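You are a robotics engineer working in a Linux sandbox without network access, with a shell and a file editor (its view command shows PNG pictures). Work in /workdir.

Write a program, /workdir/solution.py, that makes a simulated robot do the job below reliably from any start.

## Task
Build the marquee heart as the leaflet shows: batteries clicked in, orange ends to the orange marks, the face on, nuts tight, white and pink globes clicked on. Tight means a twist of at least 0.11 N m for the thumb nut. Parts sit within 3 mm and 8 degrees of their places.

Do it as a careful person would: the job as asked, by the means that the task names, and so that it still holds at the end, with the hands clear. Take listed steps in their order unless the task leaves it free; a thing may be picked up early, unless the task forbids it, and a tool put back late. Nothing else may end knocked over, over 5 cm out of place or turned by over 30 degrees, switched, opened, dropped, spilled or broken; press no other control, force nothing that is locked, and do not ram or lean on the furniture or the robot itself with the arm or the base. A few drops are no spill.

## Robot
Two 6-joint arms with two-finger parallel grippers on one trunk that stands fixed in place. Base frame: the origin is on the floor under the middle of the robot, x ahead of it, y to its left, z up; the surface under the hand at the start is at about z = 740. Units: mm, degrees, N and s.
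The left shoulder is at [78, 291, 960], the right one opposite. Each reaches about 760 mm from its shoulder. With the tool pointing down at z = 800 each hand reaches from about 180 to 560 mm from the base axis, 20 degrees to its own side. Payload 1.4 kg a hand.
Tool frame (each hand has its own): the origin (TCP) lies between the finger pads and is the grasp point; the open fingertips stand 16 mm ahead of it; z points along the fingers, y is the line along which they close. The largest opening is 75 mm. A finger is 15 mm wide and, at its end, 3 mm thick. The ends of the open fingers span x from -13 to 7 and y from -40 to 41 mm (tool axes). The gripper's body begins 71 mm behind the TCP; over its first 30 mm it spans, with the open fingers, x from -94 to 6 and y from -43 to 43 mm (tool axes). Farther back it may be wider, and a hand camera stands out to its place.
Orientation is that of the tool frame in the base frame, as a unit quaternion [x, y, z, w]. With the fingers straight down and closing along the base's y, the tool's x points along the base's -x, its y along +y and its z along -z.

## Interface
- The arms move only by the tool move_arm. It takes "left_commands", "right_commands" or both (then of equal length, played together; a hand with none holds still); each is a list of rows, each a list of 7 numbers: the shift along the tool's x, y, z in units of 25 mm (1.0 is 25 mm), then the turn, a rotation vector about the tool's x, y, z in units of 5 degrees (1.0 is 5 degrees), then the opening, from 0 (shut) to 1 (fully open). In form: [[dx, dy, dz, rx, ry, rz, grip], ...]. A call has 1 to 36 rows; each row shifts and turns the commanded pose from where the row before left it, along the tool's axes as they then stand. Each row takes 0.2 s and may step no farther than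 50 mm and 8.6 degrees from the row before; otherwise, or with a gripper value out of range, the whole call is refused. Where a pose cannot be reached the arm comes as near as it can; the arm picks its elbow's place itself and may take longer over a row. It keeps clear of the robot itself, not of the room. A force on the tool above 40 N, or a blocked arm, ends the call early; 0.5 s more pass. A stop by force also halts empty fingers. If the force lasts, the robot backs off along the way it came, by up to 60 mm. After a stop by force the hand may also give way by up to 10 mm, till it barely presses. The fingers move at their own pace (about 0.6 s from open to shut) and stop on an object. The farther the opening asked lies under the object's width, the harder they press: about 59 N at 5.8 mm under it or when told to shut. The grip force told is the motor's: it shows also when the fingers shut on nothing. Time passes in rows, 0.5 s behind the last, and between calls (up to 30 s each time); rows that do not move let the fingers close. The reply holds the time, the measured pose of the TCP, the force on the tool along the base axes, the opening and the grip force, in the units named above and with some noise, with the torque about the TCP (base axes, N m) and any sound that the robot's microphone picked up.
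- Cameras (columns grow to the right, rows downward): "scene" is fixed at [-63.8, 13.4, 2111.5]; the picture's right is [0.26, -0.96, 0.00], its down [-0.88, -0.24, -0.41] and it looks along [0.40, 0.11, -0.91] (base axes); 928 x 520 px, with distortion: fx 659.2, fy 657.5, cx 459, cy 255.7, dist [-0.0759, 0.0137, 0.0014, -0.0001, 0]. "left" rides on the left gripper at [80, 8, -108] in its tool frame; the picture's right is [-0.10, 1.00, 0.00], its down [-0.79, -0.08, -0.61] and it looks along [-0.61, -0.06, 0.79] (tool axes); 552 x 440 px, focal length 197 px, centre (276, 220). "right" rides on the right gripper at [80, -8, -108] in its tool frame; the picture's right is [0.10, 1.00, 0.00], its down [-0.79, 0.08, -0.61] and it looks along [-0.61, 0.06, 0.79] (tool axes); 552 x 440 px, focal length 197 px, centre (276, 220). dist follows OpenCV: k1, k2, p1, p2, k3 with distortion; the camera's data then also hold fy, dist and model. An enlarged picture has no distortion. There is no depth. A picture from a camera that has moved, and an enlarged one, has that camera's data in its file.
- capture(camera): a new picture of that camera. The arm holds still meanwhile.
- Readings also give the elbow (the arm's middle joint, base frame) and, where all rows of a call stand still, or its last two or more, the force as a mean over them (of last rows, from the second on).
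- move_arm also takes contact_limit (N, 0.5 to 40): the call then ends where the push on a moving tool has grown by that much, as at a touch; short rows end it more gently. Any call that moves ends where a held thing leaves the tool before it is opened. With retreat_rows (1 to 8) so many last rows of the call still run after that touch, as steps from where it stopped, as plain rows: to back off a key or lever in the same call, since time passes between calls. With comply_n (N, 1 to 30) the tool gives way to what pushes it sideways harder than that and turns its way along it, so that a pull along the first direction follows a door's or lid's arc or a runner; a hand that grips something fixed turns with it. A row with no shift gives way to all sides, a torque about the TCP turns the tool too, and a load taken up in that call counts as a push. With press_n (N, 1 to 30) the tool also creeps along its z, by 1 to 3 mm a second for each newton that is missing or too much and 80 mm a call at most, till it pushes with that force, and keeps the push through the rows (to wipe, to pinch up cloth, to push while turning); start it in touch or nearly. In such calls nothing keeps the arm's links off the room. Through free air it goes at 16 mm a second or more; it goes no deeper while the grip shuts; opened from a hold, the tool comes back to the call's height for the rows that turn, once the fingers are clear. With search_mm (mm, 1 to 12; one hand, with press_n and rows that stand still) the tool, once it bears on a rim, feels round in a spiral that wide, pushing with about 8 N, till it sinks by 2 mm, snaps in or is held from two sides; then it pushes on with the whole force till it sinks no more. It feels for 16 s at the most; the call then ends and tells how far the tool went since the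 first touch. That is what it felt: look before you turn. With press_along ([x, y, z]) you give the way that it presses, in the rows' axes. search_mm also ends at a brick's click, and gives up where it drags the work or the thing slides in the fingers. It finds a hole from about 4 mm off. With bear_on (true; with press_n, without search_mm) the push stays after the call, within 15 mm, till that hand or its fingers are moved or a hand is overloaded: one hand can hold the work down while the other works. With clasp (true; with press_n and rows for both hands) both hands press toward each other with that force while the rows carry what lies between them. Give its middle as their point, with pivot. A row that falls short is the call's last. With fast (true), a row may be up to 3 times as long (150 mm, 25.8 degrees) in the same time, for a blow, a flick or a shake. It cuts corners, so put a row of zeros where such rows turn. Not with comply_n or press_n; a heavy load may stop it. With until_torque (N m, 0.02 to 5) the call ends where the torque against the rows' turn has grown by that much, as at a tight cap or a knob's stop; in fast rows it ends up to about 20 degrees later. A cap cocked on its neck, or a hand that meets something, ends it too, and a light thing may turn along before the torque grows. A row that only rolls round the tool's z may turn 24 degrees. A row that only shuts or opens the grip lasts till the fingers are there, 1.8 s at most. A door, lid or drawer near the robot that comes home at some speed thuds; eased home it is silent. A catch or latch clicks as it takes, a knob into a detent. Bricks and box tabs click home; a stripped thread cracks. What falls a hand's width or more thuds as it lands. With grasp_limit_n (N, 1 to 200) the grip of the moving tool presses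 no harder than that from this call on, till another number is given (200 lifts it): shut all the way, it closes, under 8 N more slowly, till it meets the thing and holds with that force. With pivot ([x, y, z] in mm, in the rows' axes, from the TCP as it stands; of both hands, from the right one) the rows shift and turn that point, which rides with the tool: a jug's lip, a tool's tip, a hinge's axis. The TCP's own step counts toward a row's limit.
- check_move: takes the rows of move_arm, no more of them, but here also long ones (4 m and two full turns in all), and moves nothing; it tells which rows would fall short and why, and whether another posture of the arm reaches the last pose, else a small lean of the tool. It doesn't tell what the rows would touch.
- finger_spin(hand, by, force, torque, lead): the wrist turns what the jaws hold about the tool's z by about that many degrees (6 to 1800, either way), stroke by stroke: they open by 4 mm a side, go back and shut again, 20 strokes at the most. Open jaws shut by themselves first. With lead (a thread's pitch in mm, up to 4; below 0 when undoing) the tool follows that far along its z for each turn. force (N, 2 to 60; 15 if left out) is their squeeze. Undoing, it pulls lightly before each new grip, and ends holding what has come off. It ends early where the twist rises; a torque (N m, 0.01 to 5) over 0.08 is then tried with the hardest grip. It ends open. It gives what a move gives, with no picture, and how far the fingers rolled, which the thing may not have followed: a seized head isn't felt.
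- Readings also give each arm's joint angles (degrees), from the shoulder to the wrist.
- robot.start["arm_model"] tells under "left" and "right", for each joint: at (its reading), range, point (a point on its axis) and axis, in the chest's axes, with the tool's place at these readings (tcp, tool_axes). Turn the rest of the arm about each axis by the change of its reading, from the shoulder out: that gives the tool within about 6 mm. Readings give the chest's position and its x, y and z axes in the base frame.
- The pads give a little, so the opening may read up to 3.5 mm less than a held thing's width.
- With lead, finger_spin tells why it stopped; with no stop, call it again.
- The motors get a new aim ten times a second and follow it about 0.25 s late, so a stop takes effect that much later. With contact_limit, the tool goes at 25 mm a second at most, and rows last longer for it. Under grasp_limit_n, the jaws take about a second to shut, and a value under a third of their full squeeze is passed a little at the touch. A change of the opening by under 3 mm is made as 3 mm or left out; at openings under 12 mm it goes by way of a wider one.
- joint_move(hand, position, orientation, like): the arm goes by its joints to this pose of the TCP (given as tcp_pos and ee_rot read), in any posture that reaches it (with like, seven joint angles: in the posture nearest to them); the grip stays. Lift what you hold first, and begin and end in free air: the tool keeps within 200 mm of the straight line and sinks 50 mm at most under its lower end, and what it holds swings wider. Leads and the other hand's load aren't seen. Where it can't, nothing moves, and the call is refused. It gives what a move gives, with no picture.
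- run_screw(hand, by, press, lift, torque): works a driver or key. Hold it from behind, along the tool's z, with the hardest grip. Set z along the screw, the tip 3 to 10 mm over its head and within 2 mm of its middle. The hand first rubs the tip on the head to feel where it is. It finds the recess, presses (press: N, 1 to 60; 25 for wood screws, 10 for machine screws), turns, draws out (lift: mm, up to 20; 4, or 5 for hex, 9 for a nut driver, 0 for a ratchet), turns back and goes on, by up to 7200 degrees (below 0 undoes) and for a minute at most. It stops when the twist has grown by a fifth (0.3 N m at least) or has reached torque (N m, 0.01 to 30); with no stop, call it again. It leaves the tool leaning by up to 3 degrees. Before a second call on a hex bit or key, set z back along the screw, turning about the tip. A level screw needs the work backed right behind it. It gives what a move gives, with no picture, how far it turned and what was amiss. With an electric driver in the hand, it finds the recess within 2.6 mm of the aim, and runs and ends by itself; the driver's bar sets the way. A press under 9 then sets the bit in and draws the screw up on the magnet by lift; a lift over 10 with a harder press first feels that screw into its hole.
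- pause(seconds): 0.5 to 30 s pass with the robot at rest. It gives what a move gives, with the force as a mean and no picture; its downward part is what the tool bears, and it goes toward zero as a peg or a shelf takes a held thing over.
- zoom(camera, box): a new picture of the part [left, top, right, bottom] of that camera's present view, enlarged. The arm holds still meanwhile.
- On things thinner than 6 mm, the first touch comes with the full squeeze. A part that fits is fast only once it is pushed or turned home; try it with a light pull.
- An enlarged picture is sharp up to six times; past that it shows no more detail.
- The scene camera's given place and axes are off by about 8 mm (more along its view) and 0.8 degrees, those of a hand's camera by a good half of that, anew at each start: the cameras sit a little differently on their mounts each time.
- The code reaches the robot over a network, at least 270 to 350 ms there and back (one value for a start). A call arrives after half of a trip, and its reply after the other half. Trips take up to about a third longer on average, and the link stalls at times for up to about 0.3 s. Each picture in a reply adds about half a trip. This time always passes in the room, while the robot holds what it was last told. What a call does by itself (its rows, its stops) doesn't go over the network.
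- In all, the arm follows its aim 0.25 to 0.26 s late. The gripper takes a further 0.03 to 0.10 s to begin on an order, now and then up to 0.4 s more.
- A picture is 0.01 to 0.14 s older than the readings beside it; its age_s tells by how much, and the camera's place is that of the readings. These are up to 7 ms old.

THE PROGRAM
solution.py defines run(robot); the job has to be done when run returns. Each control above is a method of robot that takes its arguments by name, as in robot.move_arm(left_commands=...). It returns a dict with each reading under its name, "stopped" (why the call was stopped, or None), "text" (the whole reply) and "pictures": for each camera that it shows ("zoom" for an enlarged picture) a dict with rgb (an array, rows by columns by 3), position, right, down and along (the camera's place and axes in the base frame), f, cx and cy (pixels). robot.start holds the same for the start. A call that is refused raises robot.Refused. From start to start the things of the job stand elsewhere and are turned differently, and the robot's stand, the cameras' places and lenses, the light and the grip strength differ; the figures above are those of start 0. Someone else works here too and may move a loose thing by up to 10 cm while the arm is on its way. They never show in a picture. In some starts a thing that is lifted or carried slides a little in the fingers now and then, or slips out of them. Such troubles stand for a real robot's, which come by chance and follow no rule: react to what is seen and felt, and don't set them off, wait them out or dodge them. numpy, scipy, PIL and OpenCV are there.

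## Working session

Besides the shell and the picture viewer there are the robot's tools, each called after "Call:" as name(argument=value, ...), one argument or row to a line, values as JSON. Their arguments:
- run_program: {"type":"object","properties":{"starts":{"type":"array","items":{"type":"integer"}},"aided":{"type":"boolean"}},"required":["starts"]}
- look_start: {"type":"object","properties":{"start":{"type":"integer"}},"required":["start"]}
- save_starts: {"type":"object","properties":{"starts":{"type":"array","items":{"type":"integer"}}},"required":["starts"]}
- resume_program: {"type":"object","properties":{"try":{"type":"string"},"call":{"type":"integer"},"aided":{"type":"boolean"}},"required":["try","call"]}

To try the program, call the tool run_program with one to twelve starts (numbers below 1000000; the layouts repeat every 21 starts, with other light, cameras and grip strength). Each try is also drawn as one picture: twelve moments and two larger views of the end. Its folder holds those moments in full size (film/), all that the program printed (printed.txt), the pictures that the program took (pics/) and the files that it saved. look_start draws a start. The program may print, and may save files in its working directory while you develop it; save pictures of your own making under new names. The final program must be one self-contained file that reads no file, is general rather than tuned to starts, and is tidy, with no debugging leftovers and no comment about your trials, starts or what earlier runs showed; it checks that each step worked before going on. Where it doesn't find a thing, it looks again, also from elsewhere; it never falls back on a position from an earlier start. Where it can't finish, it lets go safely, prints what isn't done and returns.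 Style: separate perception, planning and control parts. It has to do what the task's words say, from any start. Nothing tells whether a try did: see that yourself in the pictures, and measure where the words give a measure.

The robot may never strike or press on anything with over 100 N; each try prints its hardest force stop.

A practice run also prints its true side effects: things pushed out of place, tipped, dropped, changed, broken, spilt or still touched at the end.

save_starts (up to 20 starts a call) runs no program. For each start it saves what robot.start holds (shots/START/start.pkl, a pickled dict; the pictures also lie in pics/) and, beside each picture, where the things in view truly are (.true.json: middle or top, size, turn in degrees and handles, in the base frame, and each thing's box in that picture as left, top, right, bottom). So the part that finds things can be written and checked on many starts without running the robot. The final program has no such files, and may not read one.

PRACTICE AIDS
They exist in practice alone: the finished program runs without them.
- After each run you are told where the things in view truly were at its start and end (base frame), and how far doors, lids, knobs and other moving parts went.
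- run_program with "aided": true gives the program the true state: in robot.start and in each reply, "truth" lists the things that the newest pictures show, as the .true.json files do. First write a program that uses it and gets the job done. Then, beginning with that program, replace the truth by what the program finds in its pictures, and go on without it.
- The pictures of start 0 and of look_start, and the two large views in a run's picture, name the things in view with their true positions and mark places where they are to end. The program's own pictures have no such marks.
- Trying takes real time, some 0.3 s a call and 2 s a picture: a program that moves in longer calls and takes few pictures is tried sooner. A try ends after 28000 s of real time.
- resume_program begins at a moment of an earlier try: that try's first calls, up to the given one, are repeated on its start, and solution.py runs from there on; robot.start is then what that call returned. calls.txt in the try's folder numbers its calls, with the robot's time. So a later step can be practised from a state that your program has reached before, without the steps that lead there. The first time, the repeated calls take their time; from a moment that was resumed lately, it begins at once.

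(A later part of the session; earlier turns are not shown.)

```bash
cd /workdir && cat src/30_planning.py
```

```text
# ======================================================================================
# Planning
# ======================================================================================

STROKE_STEP, STROKE_GAP = 8, 34  # when a nut is turned: degrees from pose to pose, the opening on the way back


class Failed(Exception):
    """A step can't be done the way it was tried."""


@cache
def hand_points(opening):
    """Points all over the hand, closest together at the fingertips."""
    camera = carry(frame(about(Y, -37.6 * DEG), (80, 0, -108)), block((-12, 12), (-22, 22), (2, -24)))
    solids = hand_solids(opening) + [camera, block((-98, -70), (-47, 47), (-68, -119)),
                                     block((-84, -4), (-40, 40), (-150, -200))]
    points = []
    for solid in solids:
        spacing = 2.5 if solid[:, 2].max() > 0 else 7 if solid[:, 2].max() > -20 else 16
        shares = np.linspace(0, 1, 16)[:, None, None, None]
        cloud = (solid + shares * (solid[:, None] - solid)).reshape(-1, 3)
        points += [solid, cloud[np.unique(np.round(cloud / spacing), axis=0, return_index=True)[1]]]
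    return np.concatenate(points)


class Relief:
    """The height of all that stands on the table, for keeping the hand clear of it."""

    MARGINS = (1, 2, 3, 5, 8, 12, 18)

    def __init__(self, ground, solids):
        heights = np.zeros(GRID_SHAPE, np.uint8)
        for solid in sorted(solids, key=lambda corners: corners[:, 2].max()):
            cells = np.round(8 * (solid[:, :2] - GRID_ORIGIN)[:, ::-1]).astype(np.int32)
            cv2.fillConvexPoly(heights, cv2.convexHull(cells), round(solid[:, 2].max() - TABLE), shift=3)
        self.heights = heights = np.maximum(heights, ground)
        self.layers = []
        for step in np.diff((0,) + self.MARGINS):
            disc = cv2.getStructuringElement(cv2.MORPH_ELLIPSE, (2 * step + 1,) * 2)
            heights = cv2.add(cv2.dilate(heights, disc), int(step))
            self.layers.append(heights.ravel())

    def clearance(self, poses, points):
        """For each pose, the widest of the margins that its points keep (0 if none)."""
        result = []
        for some in np.array_split(poses, len(poses) // 200 + 1):
            placed = carry(some, points)
            cells = np.round(placed[..., :2] - GRID_ORIGIN).astype(int)
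            cells = np.ravel_multi_index((cells[..., 0], cells[..., 1]), GRID_SHAPE, mode="clip")
            above = np.minimum(placed[..., 2] - TABLE, WALL - 1)
            result.append(sum((above >= layer[cells]).all(-1) for layer in self.layers))
        return np.take((0,) + self.MARGINS, np.concatenate(result))

    def headroom(self, poses, points):
        """For each pose, how high its points are over whatever is under or just beside them."""
        placed = carry(poses, points)
        return (placed[..., 2] - TABLE - on_map(self.layers[4], placed)).min(-1) + self.MARGINS[4]


def tool_turns(tilts, directions=12, headings=24):
    """Orientations of the tool: all headings, leant over by these degrees in all directions."""
    leans = np.concatenate([at_height(circle(directions if tilt else 1), 0) * tilt * DEG for tilt in tilts])
    spins = about(Z, np.arange(headings) * 2 * np.pi / headings) @ TOOL_DOWN
    return (turn(leans)[:, None] @ spins).reshape(-1, 3, 3)


def anchored(rotations, point, place):
    """The poses with these rotations that bring a point of the tool to this place."""
    return frame(rotations, place - rotations @ np.asarray(point, float))


def line(start, goal, step):
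    """Poses from start to goal (without start), a step of so many mm apart."""
    twist = twist_between(start, goal)
    count = int(max(length(twist[:3]), 300 * length(twist[3:])) / step) + 1
    return nudged(start, np.arange(1, count + 1)[:, None] / count * twist)


def progress(path):
    """How far along a path each of its poses is, in mm or their like in turning."""
    twists = twist_between(path[:-1], path[1:])
    return np.r_[0, np.cumsum(np.maximum(length(twists[:, :3]), 300 * length(twists[:, 3:])))]


def paced(path, limits):
    """Picks one pose for each row of a move from a dense path, within limits (mm a row) and slowly at its ends."""
    gone = progress(path)
    steps = (limits + 0.3 * np.abs(gone[:, None] - gone)).min(1)
    steps = np.minimum(steps, 7 + 0.9 * np.minimum(gone, gone[-1] - gone))
    rows = np.cumsum(np.diff(gone, prepend=0) / steps)
    marks = np.linspace(0, rows[-1], int(rows[-1]) + 2)[1:-1]
    return path[np.r_[np.searchsorted(rows, marks), -1]]


def direct_route(model, relief, points, start, goal):
    """A dense path of the tool, if there is one: up as far as needed, across in an arch, and down."""
    ends = model.solve(np.array([start, goal]))
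    shares = np.linspace(0, 1, 3 + int(np.abs(ends[1] - ends[0]).sum() / (1.5 * DEG)))[:, None]
    swung = model.forward(ends[0] + shares * (ends[1] - ends[0]))
    straight = frame(rot(swung), pos(start) + shares * (pos(goal) - pos(start)))
    bowed = shifted(straight, 90 * np.sin(np.pi * shares) * X)
    least_leeway = min(model.leeway(start) - 1, model.leeway(goal) - 1, 0)
    demands = ((12, 20, slice(None)), (3, 20, slice(None)), (1, 140, slice(6, -4)))  # margin, height, where
    for (margin, lowest, where), across in product(demands, (straight, swung, bowed)):
        gone = progress(across)
        for height in range(lowest, 270, 8):
            raised = frame(rot(across), np.maximum(pos(across), (-np.inf, -np.inf, TABLE + height)))
            if (relief.clearance(raised, points)[where] >= margin).all():
                for rise in (45, 30, 15, 0):
                    arch = shifted(raised, np.minimum(gone, gone[-1] - gone).clip(max=rise)[:, None] * Z)
                    path = np.concatenate([[start], line(start, arch[0], 3), arch, line(arch[-1], goal, 3)])
                    if model.leeway(path).min() >= least_leeway:
                        return path
    return None


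def route(model, relief, points, start, goal, fastest):
    """Poses from start to goal, one a row. The hand sags as it hurries, so it goes slowly where it flies low."""
    home = model.forward(model.home)
    for stops in ((start, goal), (start, home, goal)):
        legs = [direct_route(model, relief, points, *ends) for ends in zip(stops, stops[1:])]
        if all(leg is not None for leg in legs):
            return np.concatenate([paced(leg, (0.6 * relief.headroom(leg, points)).clip(9, fastest)) for leg in legs])
    raise Failed("there is no free way")


@dataclass
class Grip:
    """How a kind of thing is taken."""
    width: float  # of the thing between the fingers
    force: float
    holds: np.ndarray  # its poses in the tool frame
    costs: np.ndarray  # of each hold
    gaps: np.ndarray  # for each hold, how far the fingers open to get round the thing
    spins: int = 72  # how many turns about its own axis are tried
    cant: float = 3 * DEG  # how far the line between the fingers may be off the level
    last_costs: np.ndarray = 0.0  # of each hold for seating the thing


def leaning(degrees):
    """Turns of a thing in the tool frame: upright under an upright tool, then leant about the tool's y."""
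    return about(Y, np.asarray(degrees) * DEG) @ TOOL_DOWN


def make_grips():
    lean, skew = np.array(list(product(np.arange(-142.5, 143, 7.5), range(-75, 76, 15))) + [(0, -90), (0, 90)]).T
    endways = np.sign(skew) * (abs(skew) > 50)
    globe = Grip(2 * BALL, 25, frame(leaning(lean) @ about(X, skew * DEG), (-1, 0, 8.5) - np.outer(endways, 4 * Y)),
                 np.interp(abs(skew), (0, 15, 30, 45, 90), (0, 0.1, 0.5, 2, 1)), np.where(abs(skew) > 20, 46, 35),
                 last_costs=3 * np.maximum(axis_of(frame(leaning(lean)))[:, 0] + 0.15, 0))

    def by_fingertips(lean, depth, aside=0):
        """Holds in which the fingers' lowest corner is at a depth under the thing's origin."""
        angle = np.minimum(np.abs(lean), 45) * DEG
        rise = 5 * np.cos(angle) + 5.5 * np.sin(angle) - depth
        return frame(leaning(lean), (0, 0, 11)) @ frame(position=aside * X - rise[:, None] * Z)

    lean, toward_hub = np.array(list(product(np.arange(-180, 180, 7.5), (0, 4.5)))).T
    holds = frame(leaning(lean), (0, 0, 10.5)) @ frame(position=toward_hub[:, None] * Z)
    nut = Grip(2 * NUT_RADIUS, 25, holds, toward_hub / 2, np.full(len(holds), 31), last_costs=toward_hub)

    lean = np.arange(-30, 31, 7.5)
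    holds = np.concatenate([by_fingertips(lean, 4, aside) @ frame(about(Y, way * np.pi / 2))
                            for aside in (1, 3, 5) for way in (-1, 1)])
    battery = Grip(2 * CELL_RADIUS, 45, holds, np.zeros(len(holds)), np.full(len(holds), 23), cant=21 * DEG)

    points, normals = along_polygon(inset(OUTLINE, FACE_WALL / 2), 14)
    arms = points - (0, 14)
    twisting = np.abs(arms[:, 0] * normals[:, 1] - arms[:, 1] * normals[:, 0])
    costs = twisting / 40 + (points[:, 1] > -10) + length(arms) / 100
    usable = (twisting < 42) & (np.abs(points[:, 0]) > 22)
    walls = frame(about(Z, np.arctan2(-normals[:, 0], normals[:, 1])), at_height(points, FACE_HEIGHT))[usable]
    pinches = by_fingertips(np.arange(-30, 31, 10), 11)
    holds = np.concatenate([pinch @ frame(about(Z, half)) @ inverse(walls) for pinch in pinches for half in (0, np.pi)])
    face = Grip(FACE_WALL, 200, holds, np.resize(costs[usable], len(holds)), np.full(len(holds), 15), 1, 25 * DEG)
    return {"white globe": globe, "pink globe": globe, "nut": nut, "battery": battery, "face": face}


GRIPS = make_grips()


def way_out(tools):
    """The direction nearest to upward in which the open fingers slide off a thing."""
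    across = tools[..., :3, 1]
    return unit(Z - across * across[..., 2:])


def ways_to_hold(grip, pose):
    """The tool poses that hold a thing at this pose from above, and the number of the hold of each."""
    spun = pose @ frame(about(Z, np.arange(grip.spins) * 2 * np.pi / grip.spins))
    up = spun[:, 2, :3] @ np.swapaxes(rot(grip.holds), 1, 2)
    hold, spin = np.nonzero((np.abs(up[..., 1]) < np.sin(grip.cant)) & (up[..., 2] < -0.5) & (up[..., 0] < 0.75))
    return spun[spin] @ inverse(grip.holds[hold]), hold


def strain(model, tools, care=1):
    """A cost for tool poses that grows with their tilt and, by the care needed, toward the limits of the arm."""
    leeway = np.minimum(model.leeway(tools), model.leeway(shifted(tools, 50 * Z)) + 1)
    return np.where(leeway > 1.5, 4 * care / np.maximum(leeway, 1), np.inf) + 1.5 * (1 + tools[:, 2, 2])


def crowding(relief, tools, gaps):
    """A cost for tool poses that grows as the hand, opened by these gaps, comes near to anything."""
    costs = np.zeros(len(tools))
    for gap in set(gaps):
        points, these = hand_points(gap), gaps == gap
        tips = relief.clearance(tools[these], points[points[:, 2] > -12])
        rest = relief.clearance(tools[these], points[points[:, 2] <= -12])
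        costs[these] = np.where((tips > 0) & (rest > 2), 1.5 / tips.clip(1) ** 2 + 3 / rest.clip(1), np.inf)
    return costs


class Station:
    """A pose of a thing with, for each arm and hold, the best tool pose for having it there."""

    def __init__(self, models, grip, pose, surcharge=0.0, gap=FULL_OPENING, care=1):
        self.grip, self.pose, self.checked = grip, pose, False
        self.gaps = np.minimum(grip.gaps, gap)
        self.tools, self.holds = ways_to_hold(grip, pose)
        self.prices = np.array([strain(model, self.tools, care) for model in models])
        self.prices += (surcharge + np.zeros((len(models), len(grip.holds))))[:, self.holds]
        self.tabulate()

    def tabulate(self):
        self.costs = np.full((len(self.prices), len(self.grip.holds)), np.inf)
        for costs, prices in zip(self.costs, self.prices):
            np.minimum.at(costs, self.holds, prices)

    def check(self, relief):
        """Adds what the things around it cost."""
        live = np.isfinite(self.prices).any(0)
        self.prices[:, live] += crowding(relief, self.tools[live], self.gaps[self.holds[live]])
        self.checked = True
        self.tabulate()

    def tool(self, arm, hold):
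        return self.tools[np.argmin(np.where(self.holds == hold, self.prices[arm], np.inf))]


@dataclass
class Transfer:
    """One arm takes a thing up and puts it down."""
    arm: int
    pick: np.ndarray  # tool poses
    place: np.ndarray
    gap: float
    target: np.ndarray  # the thing's pose at the end
    last: bool  # whether that is the goal


def plan_transfer(relief, sources, rests, goal, last_legs):
    """The first transfer of the cheapest chain from a source, by way of any rests, to the goal, if there is one.

    last_legs tells from which poses a thing may be taken straight to the goal.
    """
    stations = sources + rests + [goal]
    direct = np.array([0 if last_legs(station.pose) else np.inf for station in stations])
    while True:
        costs = np.array([(station.costs + (1 + goal.grip.costs) / 2).ravel() for station in stations], np.float32)
        legs = np.array([(row + costs).min(1) for row in costs])
        legs[:, :len(sources)] = np.inf
        legs[:, -1] += direct
        remaining = np.r_[np.full(len(stations) - 1, np.inf), 0]
        for _ in range(5):
            remaining[:-1] = (legs + remaining)[:-1].min(1)
        chain = [np.argmin(remaining[:len(sources)])]
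        if np.isinf(remaining[chain[0]]):
            return None
        while stations[chain[-1]] is not goal:
            chain.append(np.argmin(legs[chain[-1]] + remaining))
        unchecked = [stations[i] for i in chain if not stations[i].checked]
        if not unchecked:
            arm, hold = np.unravel_index(np.argmin(costs[chain[0]] + costs[chain[1]]), goal.costs.shape)
            source, target = stations[chain[0]], stations[chain[1]]
            return Transfer(arm, source.tool(arm, hold), target.tool(arm, hold), source.gaps[hold], target.pose,
                            target is goal)
        for station in unchecked:
            station.check(relief)


def plan_rescue(models, relief, thing, spots):
    """A transfer, in any hold that will do, that brings a part from where it is hard to get at into the open."""
    grip, turns = GRIPS[thing.kind], tool_turns(range(0, 58, 2), 60, 45)
    endways = np.abs(turns[:, :, 1] @ thing.axis)
    steady = {"battery": endways < 0.2, "nut": (endways < 0.2) | (endways > 0.97)}.get(thing.kind, True)
    turns = turns[(np.abs(turns[:, 2, 1]) < 0.4) & steady]
    tools = np.concatenate([anchored(turns, point, thing.centre) for point in product((-3, 1), [0], (8.5, 11.5, 14))])
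    shallow = carry(inverse(tools), thing.centre)[:, 2] > 12
    costs = np.array([strain(model, tools) for model in models]) + 3 * np.abs(tools[:, 2, 1]) + 3 * shallow
    live = np.flatnonzero(np.isfinite(costs).any(0))
    live = np.random.default_rng(0).permutation(live)[:5000]
    tools, costs = tools[live], costs[:, live]
    gaps = np.where(np.abs(tools[:, :3, 1] @ thing.axis) > 0.4, grip.gaps.max(), grip.gaps.min())
    costs += crowding(relief, tools, gaps)
    if np.isfinite(costs).any():
        arm, best = np.unravel_index(np.argmin(costs), costs.shape)
        height = thing.centre[2] - np.concatenate(thing.solids)[:, 2].min()
        targets = np.concatenate([frame(about(Z, np.arange(0, 360, 20) * DEG) @ rot(thing.pose), spot + height * Z)
                                  for spot, _ in spots])
        places = targets @ inverse(thing.pose) @ tools[best]
        costs = (strain(models[arm], places) + crowding(relief, places, np.full(len(places), gaps[best]))
                 + np.repeat([60 / room for _, room in spots], 18))
        if np.isfinite(costs).any():
            return Transfer(arm, tools[best], places[np.argmin(costs)], gaps[best], targets[np.argmin(costs)], False)
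    return None


def free_spots(scene, relief, count=7):
    """Points on the table and the boards with room round them, each with the radius of that room."""
    uneven = (relief.heights != scene.level) | (cv2.morphologyEx(scene.level, cv2.MORPH_GRADIENT, np.ones((3, 3))) > 0)
    room = distance_from(uneven)[::4, ::4]
    x, y = np.moveaxis(GRID[::4, ::4], -1, 0)
    usable = (room > 17) & (x > scene.front + 55) & (x < 600) & (np.abs(y) < 480)
    merit = np.minimum(room, 60) + 0.3 * np.minimum(x - scene.front, 120) - 0.15 * np.abs(x - 400) - 0.1 * np.abs(y)
    found = []
    for lane in np.linspace(-390, 390, count):
        here = usable & (np.abs(y - lane) < 65)
        for _ in range(2 if abs(lane) < 150 else 1):
            if here.any():
                best = np.unravel_index(np.argmax(np.where(here, merit, -np.inf)), here.shape)
                found.append((np.array([x[best], y[best], TABLE + scene.level[::4, ::4][best]]), room[best]))
                here &= np.hypot(x - x[best], y - y[best]) > 70
    return found


def resting_poses(kind, spots):
    """The poses in which a thing can be put down on its way, each with a cost."""
    poses = []
    for spot, room in spots:
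        cost = 4 / room
        if kind == "nut":
            poses.append((frame(position=spot + HUB_END * Z), cost))
        if "globe" in kind:
            poses.append((frame(position=spot + NECK_END * Z), cost))
        if kind != "face" and room > 38:
            height = GRIPS[kind].width / 2
            poses += [(frame_along(axis, spot + height * Z), cost + 0.3) for axis in at_height(circle(12), 0)]
    return poses


def starting_poses(thing):
    """The poses by which a thing may be taken. A nut falls the last of the way when it is turned over."""
    if thing.kind != "nut" or thing.axis[2] > 0.7:
        return [thing.pose]
    ways = circle(8) if thing.axis[2] < -0.9 else [unit(thing.axis[:2])]
    tilt = angle_between(thing.axis, Z) - 20 * DEG
    return [thing.pose] + [frame_along(at_height(way * np.sin(tilt), np.cos(tilt)), thing.centre) for way in ways]


def aligned(tool, hold, goal, point, share=1.0):
    """The tool pose nearest to this one that gives a held thing the goal's axis (or a share of the turn
    to it) and brings a point of the thing to where the goal has it."""
    correction = turn(share * turn_vector(swing(rot(tool) @ axis_of(hold), axis_of(goal))))
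    return anchored(correction @ rot(tool), carry(hold, point), carry(goal, point))


def plan_stroke(models, relief, pose):
    """The arm and the clockwise run of tool poses that serve best to turn an upright nut at this pose."""
    grip, strokes = GRIPS["nut"], []
    spun = pose @ frame(about(Z, np.arange(0, -360, -STROKE_STEP) * DEG))
    for hold in grip.holds[(grip.holds[:, 2, 2] < -0.65) & (grip.costs == 0)]:
        tools = spun @ inverse(hold)
        near = crowding(relief, tools, np.full(len(tools), STROKE_GAP))
        for arm, model in enumerate(models):
            costs = strain(model, tools, 2) + near + 3 * (1 + hold[2, 2])
            for count in range(4, 21):
                runs = (np.arange(len(tools))[:, None] + np.arange(count)) % len(tools)
                run = runs[np.argmin(costs[runs].mean(1))]
                strokes.append((costs[run].mean() + 12 / count, arm, tools[run]))
    cost, arm, tools = min(strokes, key=lambda stroke: stroke[0])
    if np.isinf(cost):
        raise Failed("no hand can turn it")
    return arm, tools


def viewpoints(model, relief, target, pixel_row, distances, margin=18):
    """Tool poses that have the target in the middle of a row of the picture, and their lines of sight."""
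    sight = rot(model.mount) @ unit([0, pixel_row - 220, 197])
    turns = tool_turns((0, 10, 20, 30, 40, 50))
    poses = np.concatenate([anchored(turns, pos(model.mount) + far * sight, target) for far in distances])
    poses = poses[model.leeway(poses) > 5]
    poses = poses[relief.clearance(poses, hand_points(FULL_OPENING)) >= margin]
    return poses, rot(poses) @ sight


def survey_pose(model, relief, target):
    poses, sights = viewpoints(model, relief, target, 120, (330, 390))
    return poses[np.argmin(sights[:, 2] - 0.3 * poses[:, 1, 1] + poses[:, 2, 3] / 2000)]


def calibration_poses(model, relief, target, count):
    """A round of viewpoints that differ as much as they can in all the joints."""
    poses, sights = viewpoints(model, relief, target + 18 * Z, 160, (230, 290, 370))
    poses = poses[(sights[:, 2] < -np.cos(48 * DEG)) & (poses[:, 2, 3] > TABLE + 95)]
    q = model.solve(poses) * (2, 2, 2, 1.5, 1.5, 0.7)
    chosen = [np.argmin(length(q - q.mean(0)))]
    while len(chosen) < count:
        chosen.append(np.argmax(length(q[:, None] - q[chosen]).min(1) - length(pos(poses) - target) / 300))
    for i in range(1, count):
        chosen[i:] = sorted(chosen[i:], key=lambda k: length(q[k] - q[chosen[i - 1]]))
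    return poses[chosen]


def zoom_box(model, lens, tool, points, least=184):
    """The part of the hand camera's picture that holds these points."""
    seen = carry(inverse(tool @ model.mount), points)
    pixels = seen[:, :2] / np.maximum(seen[:, 2:], 1) * lens["f"] + (lens["cx"], lens["cy"])
    low, high = np.clip([pixels.min(0), pixels.max(0)], 0, PICTURE)
    size = PICTURE * np.clip(((high - low) / PICTURE).max(), least / PICTURE[0], 1)
    corner = np.clip((low + high - size) / 2, 0, PICTURE - size)
    return [round(v) for v in np.r_[corner, corner + size]]
```

```bash
cd /workdir && cat tools/build.sh dev/log.py dev/dry.py tools/show.sh tools/resume.sh
```

```text
#!/bin/bash
# build.sh [dev files...]  -> solution.py (src only when no argument is given)
cd /workdir
python - "$@" <<'P'
import sys,glob
parts=[open(f).read().strip('\n') for f in sorted(glob.glob('src/*.py'))+sys.argv[1:]]
open('solution.py','w').write('\n\n\n'.join(parts)+'\n')
compile(open('solution.py').read(),'solution.py','exec')
P
import pickle, time, traceback
np.set_printoptions(precision=2,suppress=True,linewidth=200)
LOG=[]; TAG=[None]
def dbg(*a):
    with open('dbg.txt','a') as f: _print(f'[{len(LOG)-1}]',*a,file=f)
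class Log:
    def __init__(s,robot): s.r=robot; s.start=robot.start; s.Refused=robot.Refused; s.add('start',{},robot.start)
    def add(s,n,k,r):
        d=dict(r); d['pictures']={c:{a:b for a,b in p.items() if a!='rgb'} for c,p in (r.get('pictures') or {}).items()}
        LOG.append(dict(name=n,args=k,reply=d,tag=TAG[0],real=time.time()))
        if r.get('stopped'): dbg('STOPPED',r['stopped'])
        for key in r:
            if 'sound' in key or 'heard' in key: dbg('SOUND',r[key])
        if len(LOG)%50==0: s.save()
    def __getattr__(s,n):
        def f(**k):
            r=getattr(s.r,n)(**k); s.add(n,k,r); return r
        return f
    def save(s): pickle.dump(LOG,open('log.pkl','wb'))
_look=Arm.look
def _look2(s,*a,**k):
    v=_look(s,*a,**k); v.n=len(LOG)-1
    LOG[-1]['view']=dict(hand=s.hand,q=v.q,slack=v.slack,opening=v.opening,errors=s.model.errors.copy()); return v
Arm.look=_look2
_follow=Arm.follow
def _follow2(s,poses,*a,**k):
    r=_follow(s,poses,*a,**k); e=twist_between(np.asarray(poses)[-1],s.pose)
    LOG[-1]['move']=dict(hand=s.hand,miss=e,friction=s.friction.copy(),aim=s.aim,q=s.q,pose=s.pose,goal=np.asarray(poses)[-1]); return r
Arm.follow=_follow2
import io,zlib,base64
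class _P(pickle.Pickler):
    def persistent_id(s,o):
        if isinstance(o,type) and globals().get(o.__name__) is o and o.__module__==Log.__module__: return o.__name__
        if isinstance(o,Log): return '@robot'
        if isinstance(o,dict) and o and isinstance(next(iter(o)),View): return '@list'
def thaw(b,robot=None):
    class U(pickle.Unpickler):
        def persistent_load(s,k): return robot if k=='@robot' else {} if k=='@list' else globals()[k]
    j=U(io.BytesIO(zlib.decompress(b))).load()
    for t in j.scene.things: t.views={}
    return j
_do=Job.do
def _do2(s,step):
    if step.done: return
    f=io.BytesIO(); _P(f).dump(s); open(f'state_{CALL0+len(LOG)-1}.bin','wb').write(zlib.compress(f.getvalue()))
    dbg('=====',step.name,'call',CALL0+len(LOG)-1,'t',s.arm.reply['time']); _do(s,step)
Job.do=_do2
CALL0=0; STATE=None
_print=print
def print(*a): _print(*a); dbg('PRINT',*a)
_run=run
def run(robot):
    robot=Log(robot)
    if STATE:
        Job.__init__=lambda s,r:s.__dict__.update(thaw(base64.b64decode(STATE),r).__dict__); Job.prepare=lambda s:None
    try: globals().get('main',_run)(robot)
    except Exception as e: dbg(traceback.format_exc()); print("CRASH",repr(e))
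    finally: robot.save()
def brief(P): return f'{pos(P).round(1)} ax {axis_of(P).round(3)}'
def _wrap(cls,name,after):
    f=getattr(cls,name,None)
    if f is None: return
    def g(s,*a,**k):
        r=f(s,*a,**k); after(s,r,*a,**k); return r
    setattr(cls,name,g)
def _truth(kind,c):
    T=[t for t in LOG[-1]['reply'].get('truth') or [] if kind in t['name']]
    if T: t=min(T,key=lambda t:length(c-t['centre'])); return f"true {t['centre']} tilt {t['tilt']} yaw {t['yaw']}"
    return ''
_wrap(Workbench,'refresh',lambda s,r,t:dbg('refresh',t.kind,r,brief(t.pose),f'q{t.quality:.2f}',len(t.views),_truth(t.kind,t.centre)))
_wrap(Workbench,'measure_hold',lambda s,r,*a:dbg('hold',brief(s.hold),r and f'q{r.share:.2f} n{r.count}',_truth(s.held.kind,pos(s.arm.pose))))
_wrap(Workbench,'measure',lambda s,r,k,p,*a:dbg('measure',k,(twist_between(p,r.pose)/[1,1,1,DEG,DEG,DEG]).round(2),f'q{r.share:.2f} n{r.count}'))
_wrap(Arm,'set_fingers',lambda s,r,g,**k:dbg('fingers',g,'->',s.opening,s.reply[s.hand+'_grasp_force']))
_wrap(Arm,'push',lambda s,r,P,pt,W,*a,**k:dbg('push',W[-1],'off',(carry(s.pose,pt)-carry(np.reshape(P,(-1,4,4))[-1],pt)).round(1),'F',s.force,'M',s.torque,'w',s.opening))
_wrap(Arm,'settle',lambda s,r,P,pt,*a,**k:dbg('settle',(carry(s.pose,pt)-carry(P,pt)).round(2),(twist_between(P,s.pose)[3:]/DEG).round(2)))

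_wrap(Workbench,'plan',lambda s,r,t,*a:r and dbg('plan',t.kind,'LR'[r.arm],'pick',brief(r.pick),'place',brief(r.place),'last' if r.last else f'rest az {r.target[2,2]:.0f}'))
_wrap(Workbench,'get_ready',lambda s,r:dbg('stock',r,[(t.kind[0],*t.centre.round().astype(int).tolist(),round(float(t.axis[2]),1),round(float(t.quality),2)) for t in s.scene.parts]))
_wrap(Workbench,'search',lambda s,r,k,*a:dbg('SEARCH',k,a,[t.centre.round().tolist() for t in s.scene.loose(k)]))
_wrap(Job,'inspect',lambda s,r,st,*a:dbg('inspect',(r/[1,1,1,DEG,DEG,DEG]).round(1),_truth(st.kind,st.part.centre)))
_wrap(Job,'offset_from',lambda s,r,*a:dbg('offset',r.round(1)))
_init=Failed.__init__
def _init2(s,*a): _init(s,*a); dbg('FAILED',*a,'<',' '.join(f.name for f in traceback.extract_stack()[-2:-12:-1] if f.name!='g'))
Failed.__init__=_init2
# dry run of the built solution.py with perception and physics stubbed out: dry.py START...
import sys,os,pickle,json,time
exec(compile(open('/workdir/solution.py').read(),'solution.py','exec')); os.makedirs('/tmp/dry'+sys.argv[1],exist_ok=True); os.chdir('/tmp/dry'+sys.argv[1]); os.system('rm -f /tmp/dry%s/*'%sys.argv[1]+'')
exec(open('/workdir/dev/mock.py').read().split('\n',1)[1])
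N=[0,0]; JOB=[None]
def command(s,aims,hold,**o):
    rows=s.rows_through(aims); N[0]+=1; N[1]+=len(rows)+hold+4
    assert (length(rows[:,:3])<=2).all() and (length(rows[:,3:])<=1.72).all()
    if len(aims) and s.model.leeway(s.model.forward(np.array(aims))).min()<-1.5: sys.stdout.write(' LIMIT%.0f'%s.model.leeway(s.model.forward(np.array(aims))).min())
    s.aim=[s.aim,*aims][-1]; s.heard+='snap'; s.lim=o.get('grasp_limit_n',getattr(s,'lim',0)); return {'time':0,s.hand+'_grasp_force':0}
def note(s,r):
    s.reply=r; h=JOB[0] and JOB[0].held; s.opening=max(s.grip*75,GRIPS[h.kind if h else 'nut'].width if s.grip==0 else 0); s.force=np.zeros(3); s.torque=np.array([0,0,.3*(s.grip==0 and s.lim>20)])
def follow(s,poses,touching=False):
    q=s.joints_for(poses); s.note(s.command(q,1)); s.q=q[-1]; s.slack=np.zeros(6)
Arm.command,Arm.note,Arm.follow=command,note,follow
def look(s,points=None,least=184):
    if points is not None: zoom_box(s.model,s.lens,s.pose,points,least)
    N[0]+=1; return View(s.robot.start['pictures'][s.hand],s.tint,s.model,s.q,s.slack,s.opening)
Arm.look=look
def fit(views,shape,guess,*a,**k): return Sighting(views[-1],None,guess,None,100,1.)
def spots(*a): return []
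Scene.identify=lambda s,views,kind,spot,*a,**k: Thing(kind,min(JOB[0].scene.parts,key=lambda t:length(t.centre-spot)).pose,1.)
def has_colour(*a): return True
def locate_heart(views,kind,*a): return (JOB[0].scene.face if kind=='face' else JOB[0].scene.box).pose
def get_ready(B):
    JOB[0]=B; B.scene=S; S.front=int(GRID[S.open_table][:,0].min())
    for k,a in enumerate((Z,at_height(circle(7)[s%7],0),Z)): S.parts.append(Thing('nut',frame_along(a,free_spots(S,B.relief())[k+1][0]+10*Z)))
    return [X,X]
Workbench.get_ready=get_ready
class R: Refused=KeyError
for s in map(int,sys.argv[1:]):
    S,_,R.start=layout(s); JOB[0]=None; N[:]=0,0; t0=time.time(); sys.stdout.write(f'{s}: '); run(R); sys.stdout.write(f'   calls {N[0]} sim {N[1]*.2:.0f}s cpu {time.time()-t0:.0f}s\n')
#!/bin/bash
# show.sh RUN FROM TO [grep -v pattern]
awk -v a=$2 -v b=$3 '{n=substr($1,2)+0} n>=a && n<=b' /workdir/runs/$1/dbg.txt | grep -vE "${4:-fingers|settle}" | sed -E 's/push \[ *[0-9.]+ +[0-9.]+ +(-?[0-9.]+)[^]]*\]/push \1/; s/ +/ /g; s/ do _do2.*//; s/\[ /[/g; s/ \]/]/g; s/0\.([0-9]{2})/.\1/g' | cut -c1-${W:-150}
#!/bin/bash
# resume.sh RUN CALL [dev files]: dev build that goes on from runs/RUN/state_CALL.bin
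cd /workdir; python3 -c "
import base64
print('CALL0=$2; STATE=%r'%base64.b64encode(open('runs/$1/state_$2.bin','rb').read()).decode())" > /tmp/state.py
shift 2; tools/build.sh dev/log.py /tmp/state.py "$@"
```

```bash
cd /workdir && sed -n 1,340p src/20_perception.py
```

```text
# ======================================================================================
# Perception
# ======================================================================================

PICTURE = np.array([552, 440])

# Weights of red, green and blue in which a thing is brighter than what lies round it.
REDNESS, WARMTH, LIGHT = np.array([1.0, -1.0, 0.0]), np.array([1.0, 0.0, -1.0]), np.array([0.2, 0.4, 0.4])
PINKNESS, BRASS = np.array([0.5, -1.4, 0.9]), np.array([0.1, 1.1, -1.2])
WHITE_ON_RED, WHITE_ON_WOOD = np.array([-0.5, 1.0, 0.0]), np.array([-0.7, 0.0, 1.0])


def grey_of(rgb, tint=np.ones(3), tolerance=0.4):
    """The colour that the grey table has in a picture, given a rough idea of it."""
    colours = np.asarray(rgb, float)[::6, ::6].reshape(-1, 3)
    evened = colours * tint.mean() / tint
    grey = colours[(evened.min(1) > 80) & (np.ptp(evened, axis=1) < tolerance * evened.max(1))]
    return np.median(grey, 0) if len(grey) > 300 else 160 * tint / tint.mean()


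class View:
    """A hand camera's picture, with the state of the arm that took it."""

    def __init__(self, picture, tint, model, q, slack, opening):
        self.model, self.q, self.slack, self.opening = model, q, slack, opening
        self.f, self.centre = picture["f"], np.array([picture["cx"], picture["cy"]]) - 0.5
        self.rgb = np.asarray(picture["rgb"], np.uint8)
        self.grey = grey_of(self.rgb, tint, 0.15)
        self.smooth = cv2.GaussianBlur(self.rgb, (0, 0), 0.8)
        self.place()

    def place(self):
        """Works out where the picture was taken and what the hand hides, by the arm's model as it stands."""
        self.tool = self.model.true_pose(self.q, self.slack)
        self.camera = self.tool @ self.model.mount
        self.eye = pos(self.camera)
        self.open = cv2.rectangle(np.ones(PICTURE[::-1], np.uint8), (0, 0), PICTURE - 1, 0, 5)
        self.hide(carry(self.tool, part) for part in hand_solids(self.opening))

    def bring_in_line(self, point, eye, other):
        """Shifts the camera so that its line of sight to a point meets that from an eye to another point."""
        across = unit(np.cross(point - self.eye, other - eye))
        self.camera = shifted(self.tool @ self.model.mount, across * (across @ (other - point)))
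        self.eye = pos(self.camera)

    def hide(self, solids):
        for hull in map(self.hull, solids):
            cv2.polylines(cv2.fillConvexPoly(self.open, hull, 0), [hull], True, 0, 3 + round(self.f / 70))

    def depth(self, points):
        return np.maximum((points - self.eye) @ axis_of(self.camera), 1)

    def project(self, points):
        seen = (points - self.eye) @ rot(self.camera)
        return seen[..., :2] / np.maximum(seen[..., 2:], 1) * self.f + self.centre

    def rays(self, pixels):
        return at_height((pixels - self.centre) / self.f, 1) @ rot(self.camera).T

    def on_level(self, pixels, z):
        rays = self.rays(pixels)
        return self.eye + rays * ((z - self.eye[2]) / np.minimum(rays[..., 2], -1e-3))[..., None]

    def colours(self, pixels):
        """The colours at a grid of pixels, with the table's grey as 1."""
        rgb = cv2.remap(self.smooth, pixels.astype(np.float32), None, cv2.INTER_LINEAR,
                        borderMode=cv2.BORDER_REPLICATE)
        return rgb / self.grey.astype(np.float32)

    def hull(self, corners):
        return cv2.convexHull(np.round(np.clip(self.project(corners), -2e4, 2e4)).astype(np.int32))

    def shows(self, points):
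        """Which of these points are in the picture and not behind the hand."""
        return lookup(self.open, self.project(points)) > 0

    def cover(self, solids):
        """For each pixel, the depth of the nearest of these solids; 0 on the hand and the border."""
        depths = self.open * np.int16(9999)
        for depth, i in sorted(((self.depth(solid.mean(0)), i) for i, solid in enumerate(solids)), reverse=True):
            cv2.fillConvexPoly(depths, self.hull(solids[i]), int(depth))
        return depths * self.open


def lookup(image, pixels):
    pixels = np.round(np.clip(pixels, 0, PICTURE - 1)).astype(int)
    return image[pixels[..., 1], pixels[..., 0]]


@dataclass
class Shape:
    """What a thing looks like: convex solids and upright walls, each with its colour weights."""
    solids: list  # (corners, weights or None if its outline isn't used)
    walls: list = field(default_factory=list)  # (points, normals, z if seen, z if turned away, weights)
    slabs: list = field(default_factory=list)  # solids that hide nothing
    rings: list = field(default_factory=list)  # circles on the end faces: (radius, z, weights)
    bands: list = field(default_factory=list)  # circles round its side: (radius, z, weights of what lies above)
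    any_contrast: bool = False  # whether other changes of colour count as edges, too

    def edges(self, view, pose, others):
        """Points on the outlines in view, with their normals in the picture and their colour weights."""
        solids = [carry(pose, corners) for corners, _ in self.solids]
        parts = []
        for corners, (_, weights) in zip(solids, self.solids):
            if weights is not None:
                parts.append((*silhouette(view, corners), weights, -14))
        eye = carry(inverse(pose), view.eye)
        for radius, z, weights in self.rings:
            if unit(eye - z * Z)[2] * np.sign(z) > 0.3:
                parts.append((*silhouette(view, carry(pose, lathe((radius, z), count=40))), weights, 14))
        for radius, z, weights in self.bands:
            points = carry(pose, lathe((radius, z), count=60)[circle(60) @ unit(eye[:2]) > 0.5])
            downhill = view.project(points) - view.project(points + axis_of(pose))
            parts.append((points, downhill[:, ::-1] * (-1, 1), weights, 24))
        for points, normals, z_seen, z_away, weights in self.walls:
            points = at_height(points, np.where(np.sum((eye[:2] - points) * normals, 1) > 0, z_seen, z_away))
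            ahead = points + at_height(normals[:, ::-1] * (1, -1), 0)
            points, ahead = carry(pose, points), carry(pose, ahead)
            parts.append((points, view.project(ahead) - view.project(points), weights, 14))
        counts = [len(part[0]) for part in parts]
        points, tangents = (np.concatenate([part[i] for part in parts]) for i in (0, 1))
        weights, nearer = (np.repeat([part[i] for part in parts], counts, 0) for i in (2, 3))
        normals = unit(tangents[:, ::-1] * (1, -1))
        cover = view.cover([*solids, *others])
        clear = lookup(cover, view.project(points) + 3 * normals) > np.maximum(view.depth(points) - nearer, 0)
        return points[clear], normals[clear], weights[clear]


def silhouette(view, corners):
    """Points round a convex solid's outline, with its tangents in the picture."""
    pixels = np.clip(view.project(corners), -2e4, 2e4)
    order = cv2.convexHull(pixels.astype(np.float32), returnPoints=False)[:, 0]
    order = np.r_[order, order[0]]
    sides = np.diff(pixels[order], axis=0)
    gone = np.r_[0, np.cumsum(length(sides))]
    marks = np.linspace(0, gone[-1], int(np.clip(gone[-1] / 4, 6, 100)), endpoint=False)
    points = np.stack([np.interp(marks, gone, corners[order, i]) for i in range(3)], 1)
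    return points, sides[np.clip(np.searchsorted(gone, marks) - 1, 0, None)]


def find_edges(view, points, normals, weights, reach, any_contrast):
    """How many pixels out along each normal the picture's edge lies, and its contrast."""
    steps = np.maximum(reach * view.f / view.depth(points), 3.0) / 14
    offsets = steps[:, None] * np.arange(-18, 19)
    colours = view.colours(view.project(points)[:, None] + offsets[..., None] * normals[:, None])
    gap = int(np.clip(round(1.2 / np.median(steps)), 1, 3))
    change = ndimage.gaussian_filter1d(np.roll(colours, gap, 1) - np.roll(colours, -gap, 1), gap / 3, axis=1)
    fall = np.sum(change * weights[:, None], -1)
    if any_contrast:
        fall = np.maximum(fall, 0.4 * length(change))
    best = 5 + np.argmax((fall * np.exp(-(np.arange(-18, 19) / 18) ** 2))[:, 5:-5], 1)
    before, peak, after = (fall[np.arange(len(best)), best + i] for i in (-1, 0, 1))
    fine = np.clip((after - before) / np.maximum(2 * (2 * peak - before - after), 1e-6), -1, 1)
    return (best - 18 + fine) * steps, peak


@dataclass
class Sighting:
    """A pose fitted to pictures, of which view is the last."""
    view: View
    camera: np.ndarray  # where the camera was taken to be
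    pose: np.ndarray
    weight: np.ndarray  # inverse covariance of a twist of the pose, from the pictures alone
    count: int  # edge points that should show
    share: float  # of those, how many do

    @property
    def merit(self):
        return self.count * (self.share - 0.5)


def edge_misses(view, shape, pose, others, reach):
    """For each point of the outline: its offset, the trust in it, pixels per mm, and its slopes."""
    points, normals, weights = shape.edges(view, pose, others)
    if len(points) < 3:
        return np.zeros((0, 10))
    offsets, contrast = find_edges(view, points, normals, weights, reach, shape.any_contrast)
    scale = view.f / view.depth(points)
    lean = np.sum(normals * (view.project(points) - view.centre), 1) / view.f
    push = np.c_[normals, -lean] @ rot(view.camera).T * scale[:, None]
    trust = np.clip((contrast - 0.015) / 0.04, 0, 1)
    return np.c_[offsets, trust, scale, push, np.cross(points - pos(pose), push), np.ones(len(push))]


def fit(views, shape, guess, spread, others=(), reaches=(4, 2, 1)):
    """Fits a shape's edges to pictures. spread is how far off the guess may be, as a twist.

    Edges are sought within each of the reaches (mm) in turn. A seventh unknown takes up blur.
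    """
    prior = np.diag(1 / np.r_[spread, 0.25] ** 2)
    pose = guess
    for reach in reaches:
        misses = np.concatenate([edge_misses(view, shape, pose, others, reach) for view in views])
        if len(misses) < 8:
            return Sighting(views[-1], views[-1].camera, guess, np.zeros((6, 6)), len(misses), 0.0)
        (offsets, trust, scale), slopes, step = misses[:, :3].T, misses[:, 3:], np.zeros(7)
        for tolerance in np.geomspace(reach, reach / 4, 5):
            tolerance = np.maximum(tolerance * scale, 1.0)
            belief = trust / (1 + ((offsets - slopes @ step) / tolerance) ** 2) ** 2 / tolerance ** 2
            weight = slopes.T @ (belief[:, None] * slopes)
            pull = prior @ np.r_[twist_between(pose, guess), 0]
            step = np.linalg.solve(weight + prior, slopes.T @ (belief * offsets) + pull)
        pose = nudged(pose, step[:6])
    share = np.mean(trust * (np.abs(offsets - slopes @ step) < np.maximum(0.45 * scale, 1.2)))
    weight = weight[:6, :6] - np.outer(weight[:6, 6], weight[6, :6]) / (weight[6, 6] + prior[6, 6])
    return Sighting(views[-1], views[-1].camera, pose, weight, len(misses), share)


def inset(corners, by):
    """A polygon with its sides moved inward."""
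    sides = unit(np.roll(corners, -1, 0) - corners)[:, ::-1] * (1, -1)
    before = np.roll(sides, 1, 0)
    return corners - by * (sides + before) / (1 + np.sum(sides * before, 1))[:, None]


def rim_solids(wall, low, high):
    ring = np.stack([OUTLINE, inset(OUTLINE, wall)], 1)
    pieces = np.concatenate([ring, np.roll(ring, -1, 0)], 1)
    return [(prism(piece, low, high), None) for piece in pieces]


def hole_walls(centres, radius, z_seen, z_away, weights):
    return [(centre + radius * circle(16), -circle(16), z_seen, z_away, weights) for centre in centres]


def make_shapes():
    outer, outward = along_polygon(OUTLINE, 4)
    inner, inward = along_polygon(inset(OUTLINE, BOX_WALL)[::-1], 4)
    cone = ((POST_RADIUS, POST_SHOULDER), (POST_TIP_RADIUS, POST_TOP))
    posts = [(lathe((POST_RADIUS, BOX_FLOOR), *cone, centre=post), WHITE_ON_WOOD) for post in POSTS]
    post_tops = [(lathe(*cone, centre=post), WHITE_ON_RED) for post in POSTS]
    post_tops += rim_solids(FACE_WALL, BOX_HEIGHT, BOX_HEIGHT + FACE_HEIGHT)
    leds = [lathe((LED_RADIUS, POST_TOP), (LED_RADIUS, LED_TOP), centre=post) for post in POSTS]
    studs = [lathe((STUD_RADIUS, DECK), (STUD_RADIUS, STUD_TOP), centre=stud) for stud in STUDS]
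    spacers = [lathe((6, BOX_FLOOR), (6, BOX_HEIGHT), centre=stud) for stud in STUDS]
    holders = [block((side * HOLDER_GAP, side * HOLDER_END), (y - 10.5, y + 10.5), (BOX_FLOOR, HOLDER_TOP))
               for _, y in HOLDERS for side in (-1, 1)]
    beds = [block((-HOLDER_END, HOLDER_END), (y - 10.5, y + 10.5), (BOX_FLOOR, HOLDER_FLOOR)) for _, y in HOLDERS]
    halves = [OUTLINE[side * OUTLINE[:, 0] >= 0] for side in (-1, 1)]
    ball = lathe(*(BALL * circle(40)[np.arange(-10, 11)]), count=40)
    neck = lathe((NECK_RADIUS, -NECK_END), (NECK_RADIUS, -9))
    return {
        "box": Shape(rim_solids(BOX_WALL, 0, BOX_HEIGHT) + posts
                     + [(solid, None) for solid in leds + studs + spacers + holders],
                     [(outer, outward, BOX_HEIGHT, BOX_HEIGHT, WARMTH + 0.15 * LIGHT),
                      (inner, inward, BOX_HEIGHT, BOX_HEIGHT, 0.5 * WARMTH + 0.5 * LIGHT)],
                     beds + [prism(half, 0, BOX_FLOOR) for half in halves]),
        "face": Shape(rim_solids(FACE_WALL, 0, FACE_HEIGHT),
                      [(outer, outward, 0, FACE_HEIGHT, REDNESS)]
                      + hole_walls(POSTS, POST_HOLE, 0, FACE_PLATE, REDNESS)
                      + hole_walls(STUDS, STUD_HOLE, 0, FACE_PLATE, REDNESS),
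                      [prism(half, 0, FACE_PLATE) for half in halves]),
        "heart": Shape(post_tops, [(outer, outward, BOX_HEIGHT, BOX_HEIGHT + FACE_HEIGHT, REDNESS)]),
        "post tops": Shape(post_tops),
        "white globe": Shape([(ball, LIGHT), (neck, LIGHT)], any_contrast=True),
        "pink globe": Shape([(ball, PINKNESS), (neck, PINKNESS)], any_contrast=True),
        "nut": Shape([(lathe((NUT_RADIUS, -NUT_HALF), (NUT_RADIUS, NUT_HALF), count=40), BRASS),
                      (lathe((HUB_RADIUS, -HUB_END), (HUB_RADIUS, -NUT_HALF)), BRASS)],
                     rings=[(NUT_RADIUS, NUT_HALF, BRASS), (NUT_BORE, NUT_HALF, -BRASS),
                            (HUB_RADIUS, -HUB_END, BRASS), (NUT_BORE, -HUB_END, -BRASS)], any_contrast=True),
        "battery": Shape([(lathe((CELL_RADIUS, -CELL_HALF), (CELL_RADIUS, CELL_BAND)), -WARMTH),
                          (lathe((CELL_RADIUS, CELL_BAND), (CELL_RADIUS, CELL_HALF)), REDNESS)],
                         bands=[(CELL_RADIUS, CELL_BAND, WARMTH)], any_contrast=True),
    }


SHAPES = make_shapes()


def spread_of(across, up, tilt, yaw):
    """How far off a pose may be, from mm and degrees."""
    return np.array([across, across, up, tilt * DEG, tilt * DEG, yaw * DEG])


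def from_above(view, points):
    """The picture's colours at a grid of points, and which of the points are in view."""
    return view.colours(view.project(points)), view.shows(points)


def find_heart(view, kind, centre, radius):
    """The best match of the box, the face or the two together, within a radius of a point."""
    cell = 3.0
    ticks = np.arange(-radius - 150, radius + 150, cell)
    grid = np.stack(np.meshgrid(ticks, ticks), -1) + centre[:2]
    colours, seen = from_above(view, at_height(grid, TABLE + {"face": 10, "box": 16, "heart": 34}[kind]))
    red, green, blue = np.moveaxis(colours, -1, 0)
    alike = (blue < 0.8 * red) & (green > 0.72 * red) if kind == "box" else green + blue < 0.95 * red
    evidence = (seen * (2.0 * alike - 1)).astype(np.float32)
    matches = []
    for yaw in np.arange(0, 360, 8) * DEG:
        inside = np.zeros((101, 101), np.float32)
        cv2.fillPoly(inside, [np.round(OUTLINE @ about(Z, yaw)[:2, :2].T / cell + 50).astype(np.int32)], 1)
        template = 3 * inside - 2 * cv2.dilate(inside, np.ones((9, 9)))
        _, score, _, corner = cv2.minMaxLoc(cv2.matchTemplate(evidence, template, cv2.TM_CCORR))
        matches.append((score, yaw, tuple(grid[corner[1] + 50, corner[0] + 50])))
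    sightings = [fit([view], SHAPES[kind], frame(about(Z, yaw), at_height(place, TABLE)),
                     spread_of(20, 20, 4, 10), reaches=(16, 12, 8, 5, 3, 2, 1))
                 for _, yaw, place in sorted(matches)[-5:]]
    return max(sightings, key=lambda sighting: sighting.merit)


def locate_heart(views, kind):
    """The pose of the box, the face or the two together, from the picture that shows it best (or None)."""
    sightings = [find_heart(view, kind, view.on_level(PICTURE * (0.5, 0.35), TABLE), 200) for view in views]
    best = max(sightings, key=lambda sighting: sighting.merit)
    return best.pose if best.merit > 30 else None


def flat_on_table(pose):
    return frame(about(Z, yaw_of(pose)), at_height(pos(pose), TABLE))


def calibrate(models, landmarks):
    """Fits the arms' errors to lists of sightings, each list of one thing that lay flat on the table.

    Returns the poses of those things.
    """
    size = len(ArmModel.SPREAD)
    floor = np.diag(spread_of(0.3, 0.3, 0.1, 0.1) ** 2)
    groups = []
    for model in models:
        seen = [(i, s) for i, sightings in enumerate(landmarks) for s in sightings if s.view.model is model]
        columns = [(i, s.view.q, s.view.slack, s.camera, s.pose,
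                    np.linalg.inv(np.linalg.cholesky(np.linalg.inv(s.weight) + floor))) for i, s in seen]
        groups.append([np.array(column) for column in zip(*columns)])

    def adopt(values):
        for i, model in enumerate(models):
            model.errors = values[i * size:(i + 1) * size] * model.SPREAD
        places = values[len(models) * size:].reshape(-1, 3)
        return frame(about(Z, places[:, 2] * DEG), at_height(places, TABLE))

    def misses(values):
        poses = adopt(values)
        parts = [values[:len(models) * size]]
        for model, (index, q, slack, camera, pose, scale) in zip(models, groups):
            expected = camera @ inverse(model.true_pose(q, slack) @ model.mount) @ poses[index]
            miss = (scale @ twist_between(pose, expected)[..., None])[..., 0]
            parts.append((miss / (1 + (length(miss)[:, None] / 5) ** 2) ** 0.25).ravel())
        return np.concatenate(parts)
```

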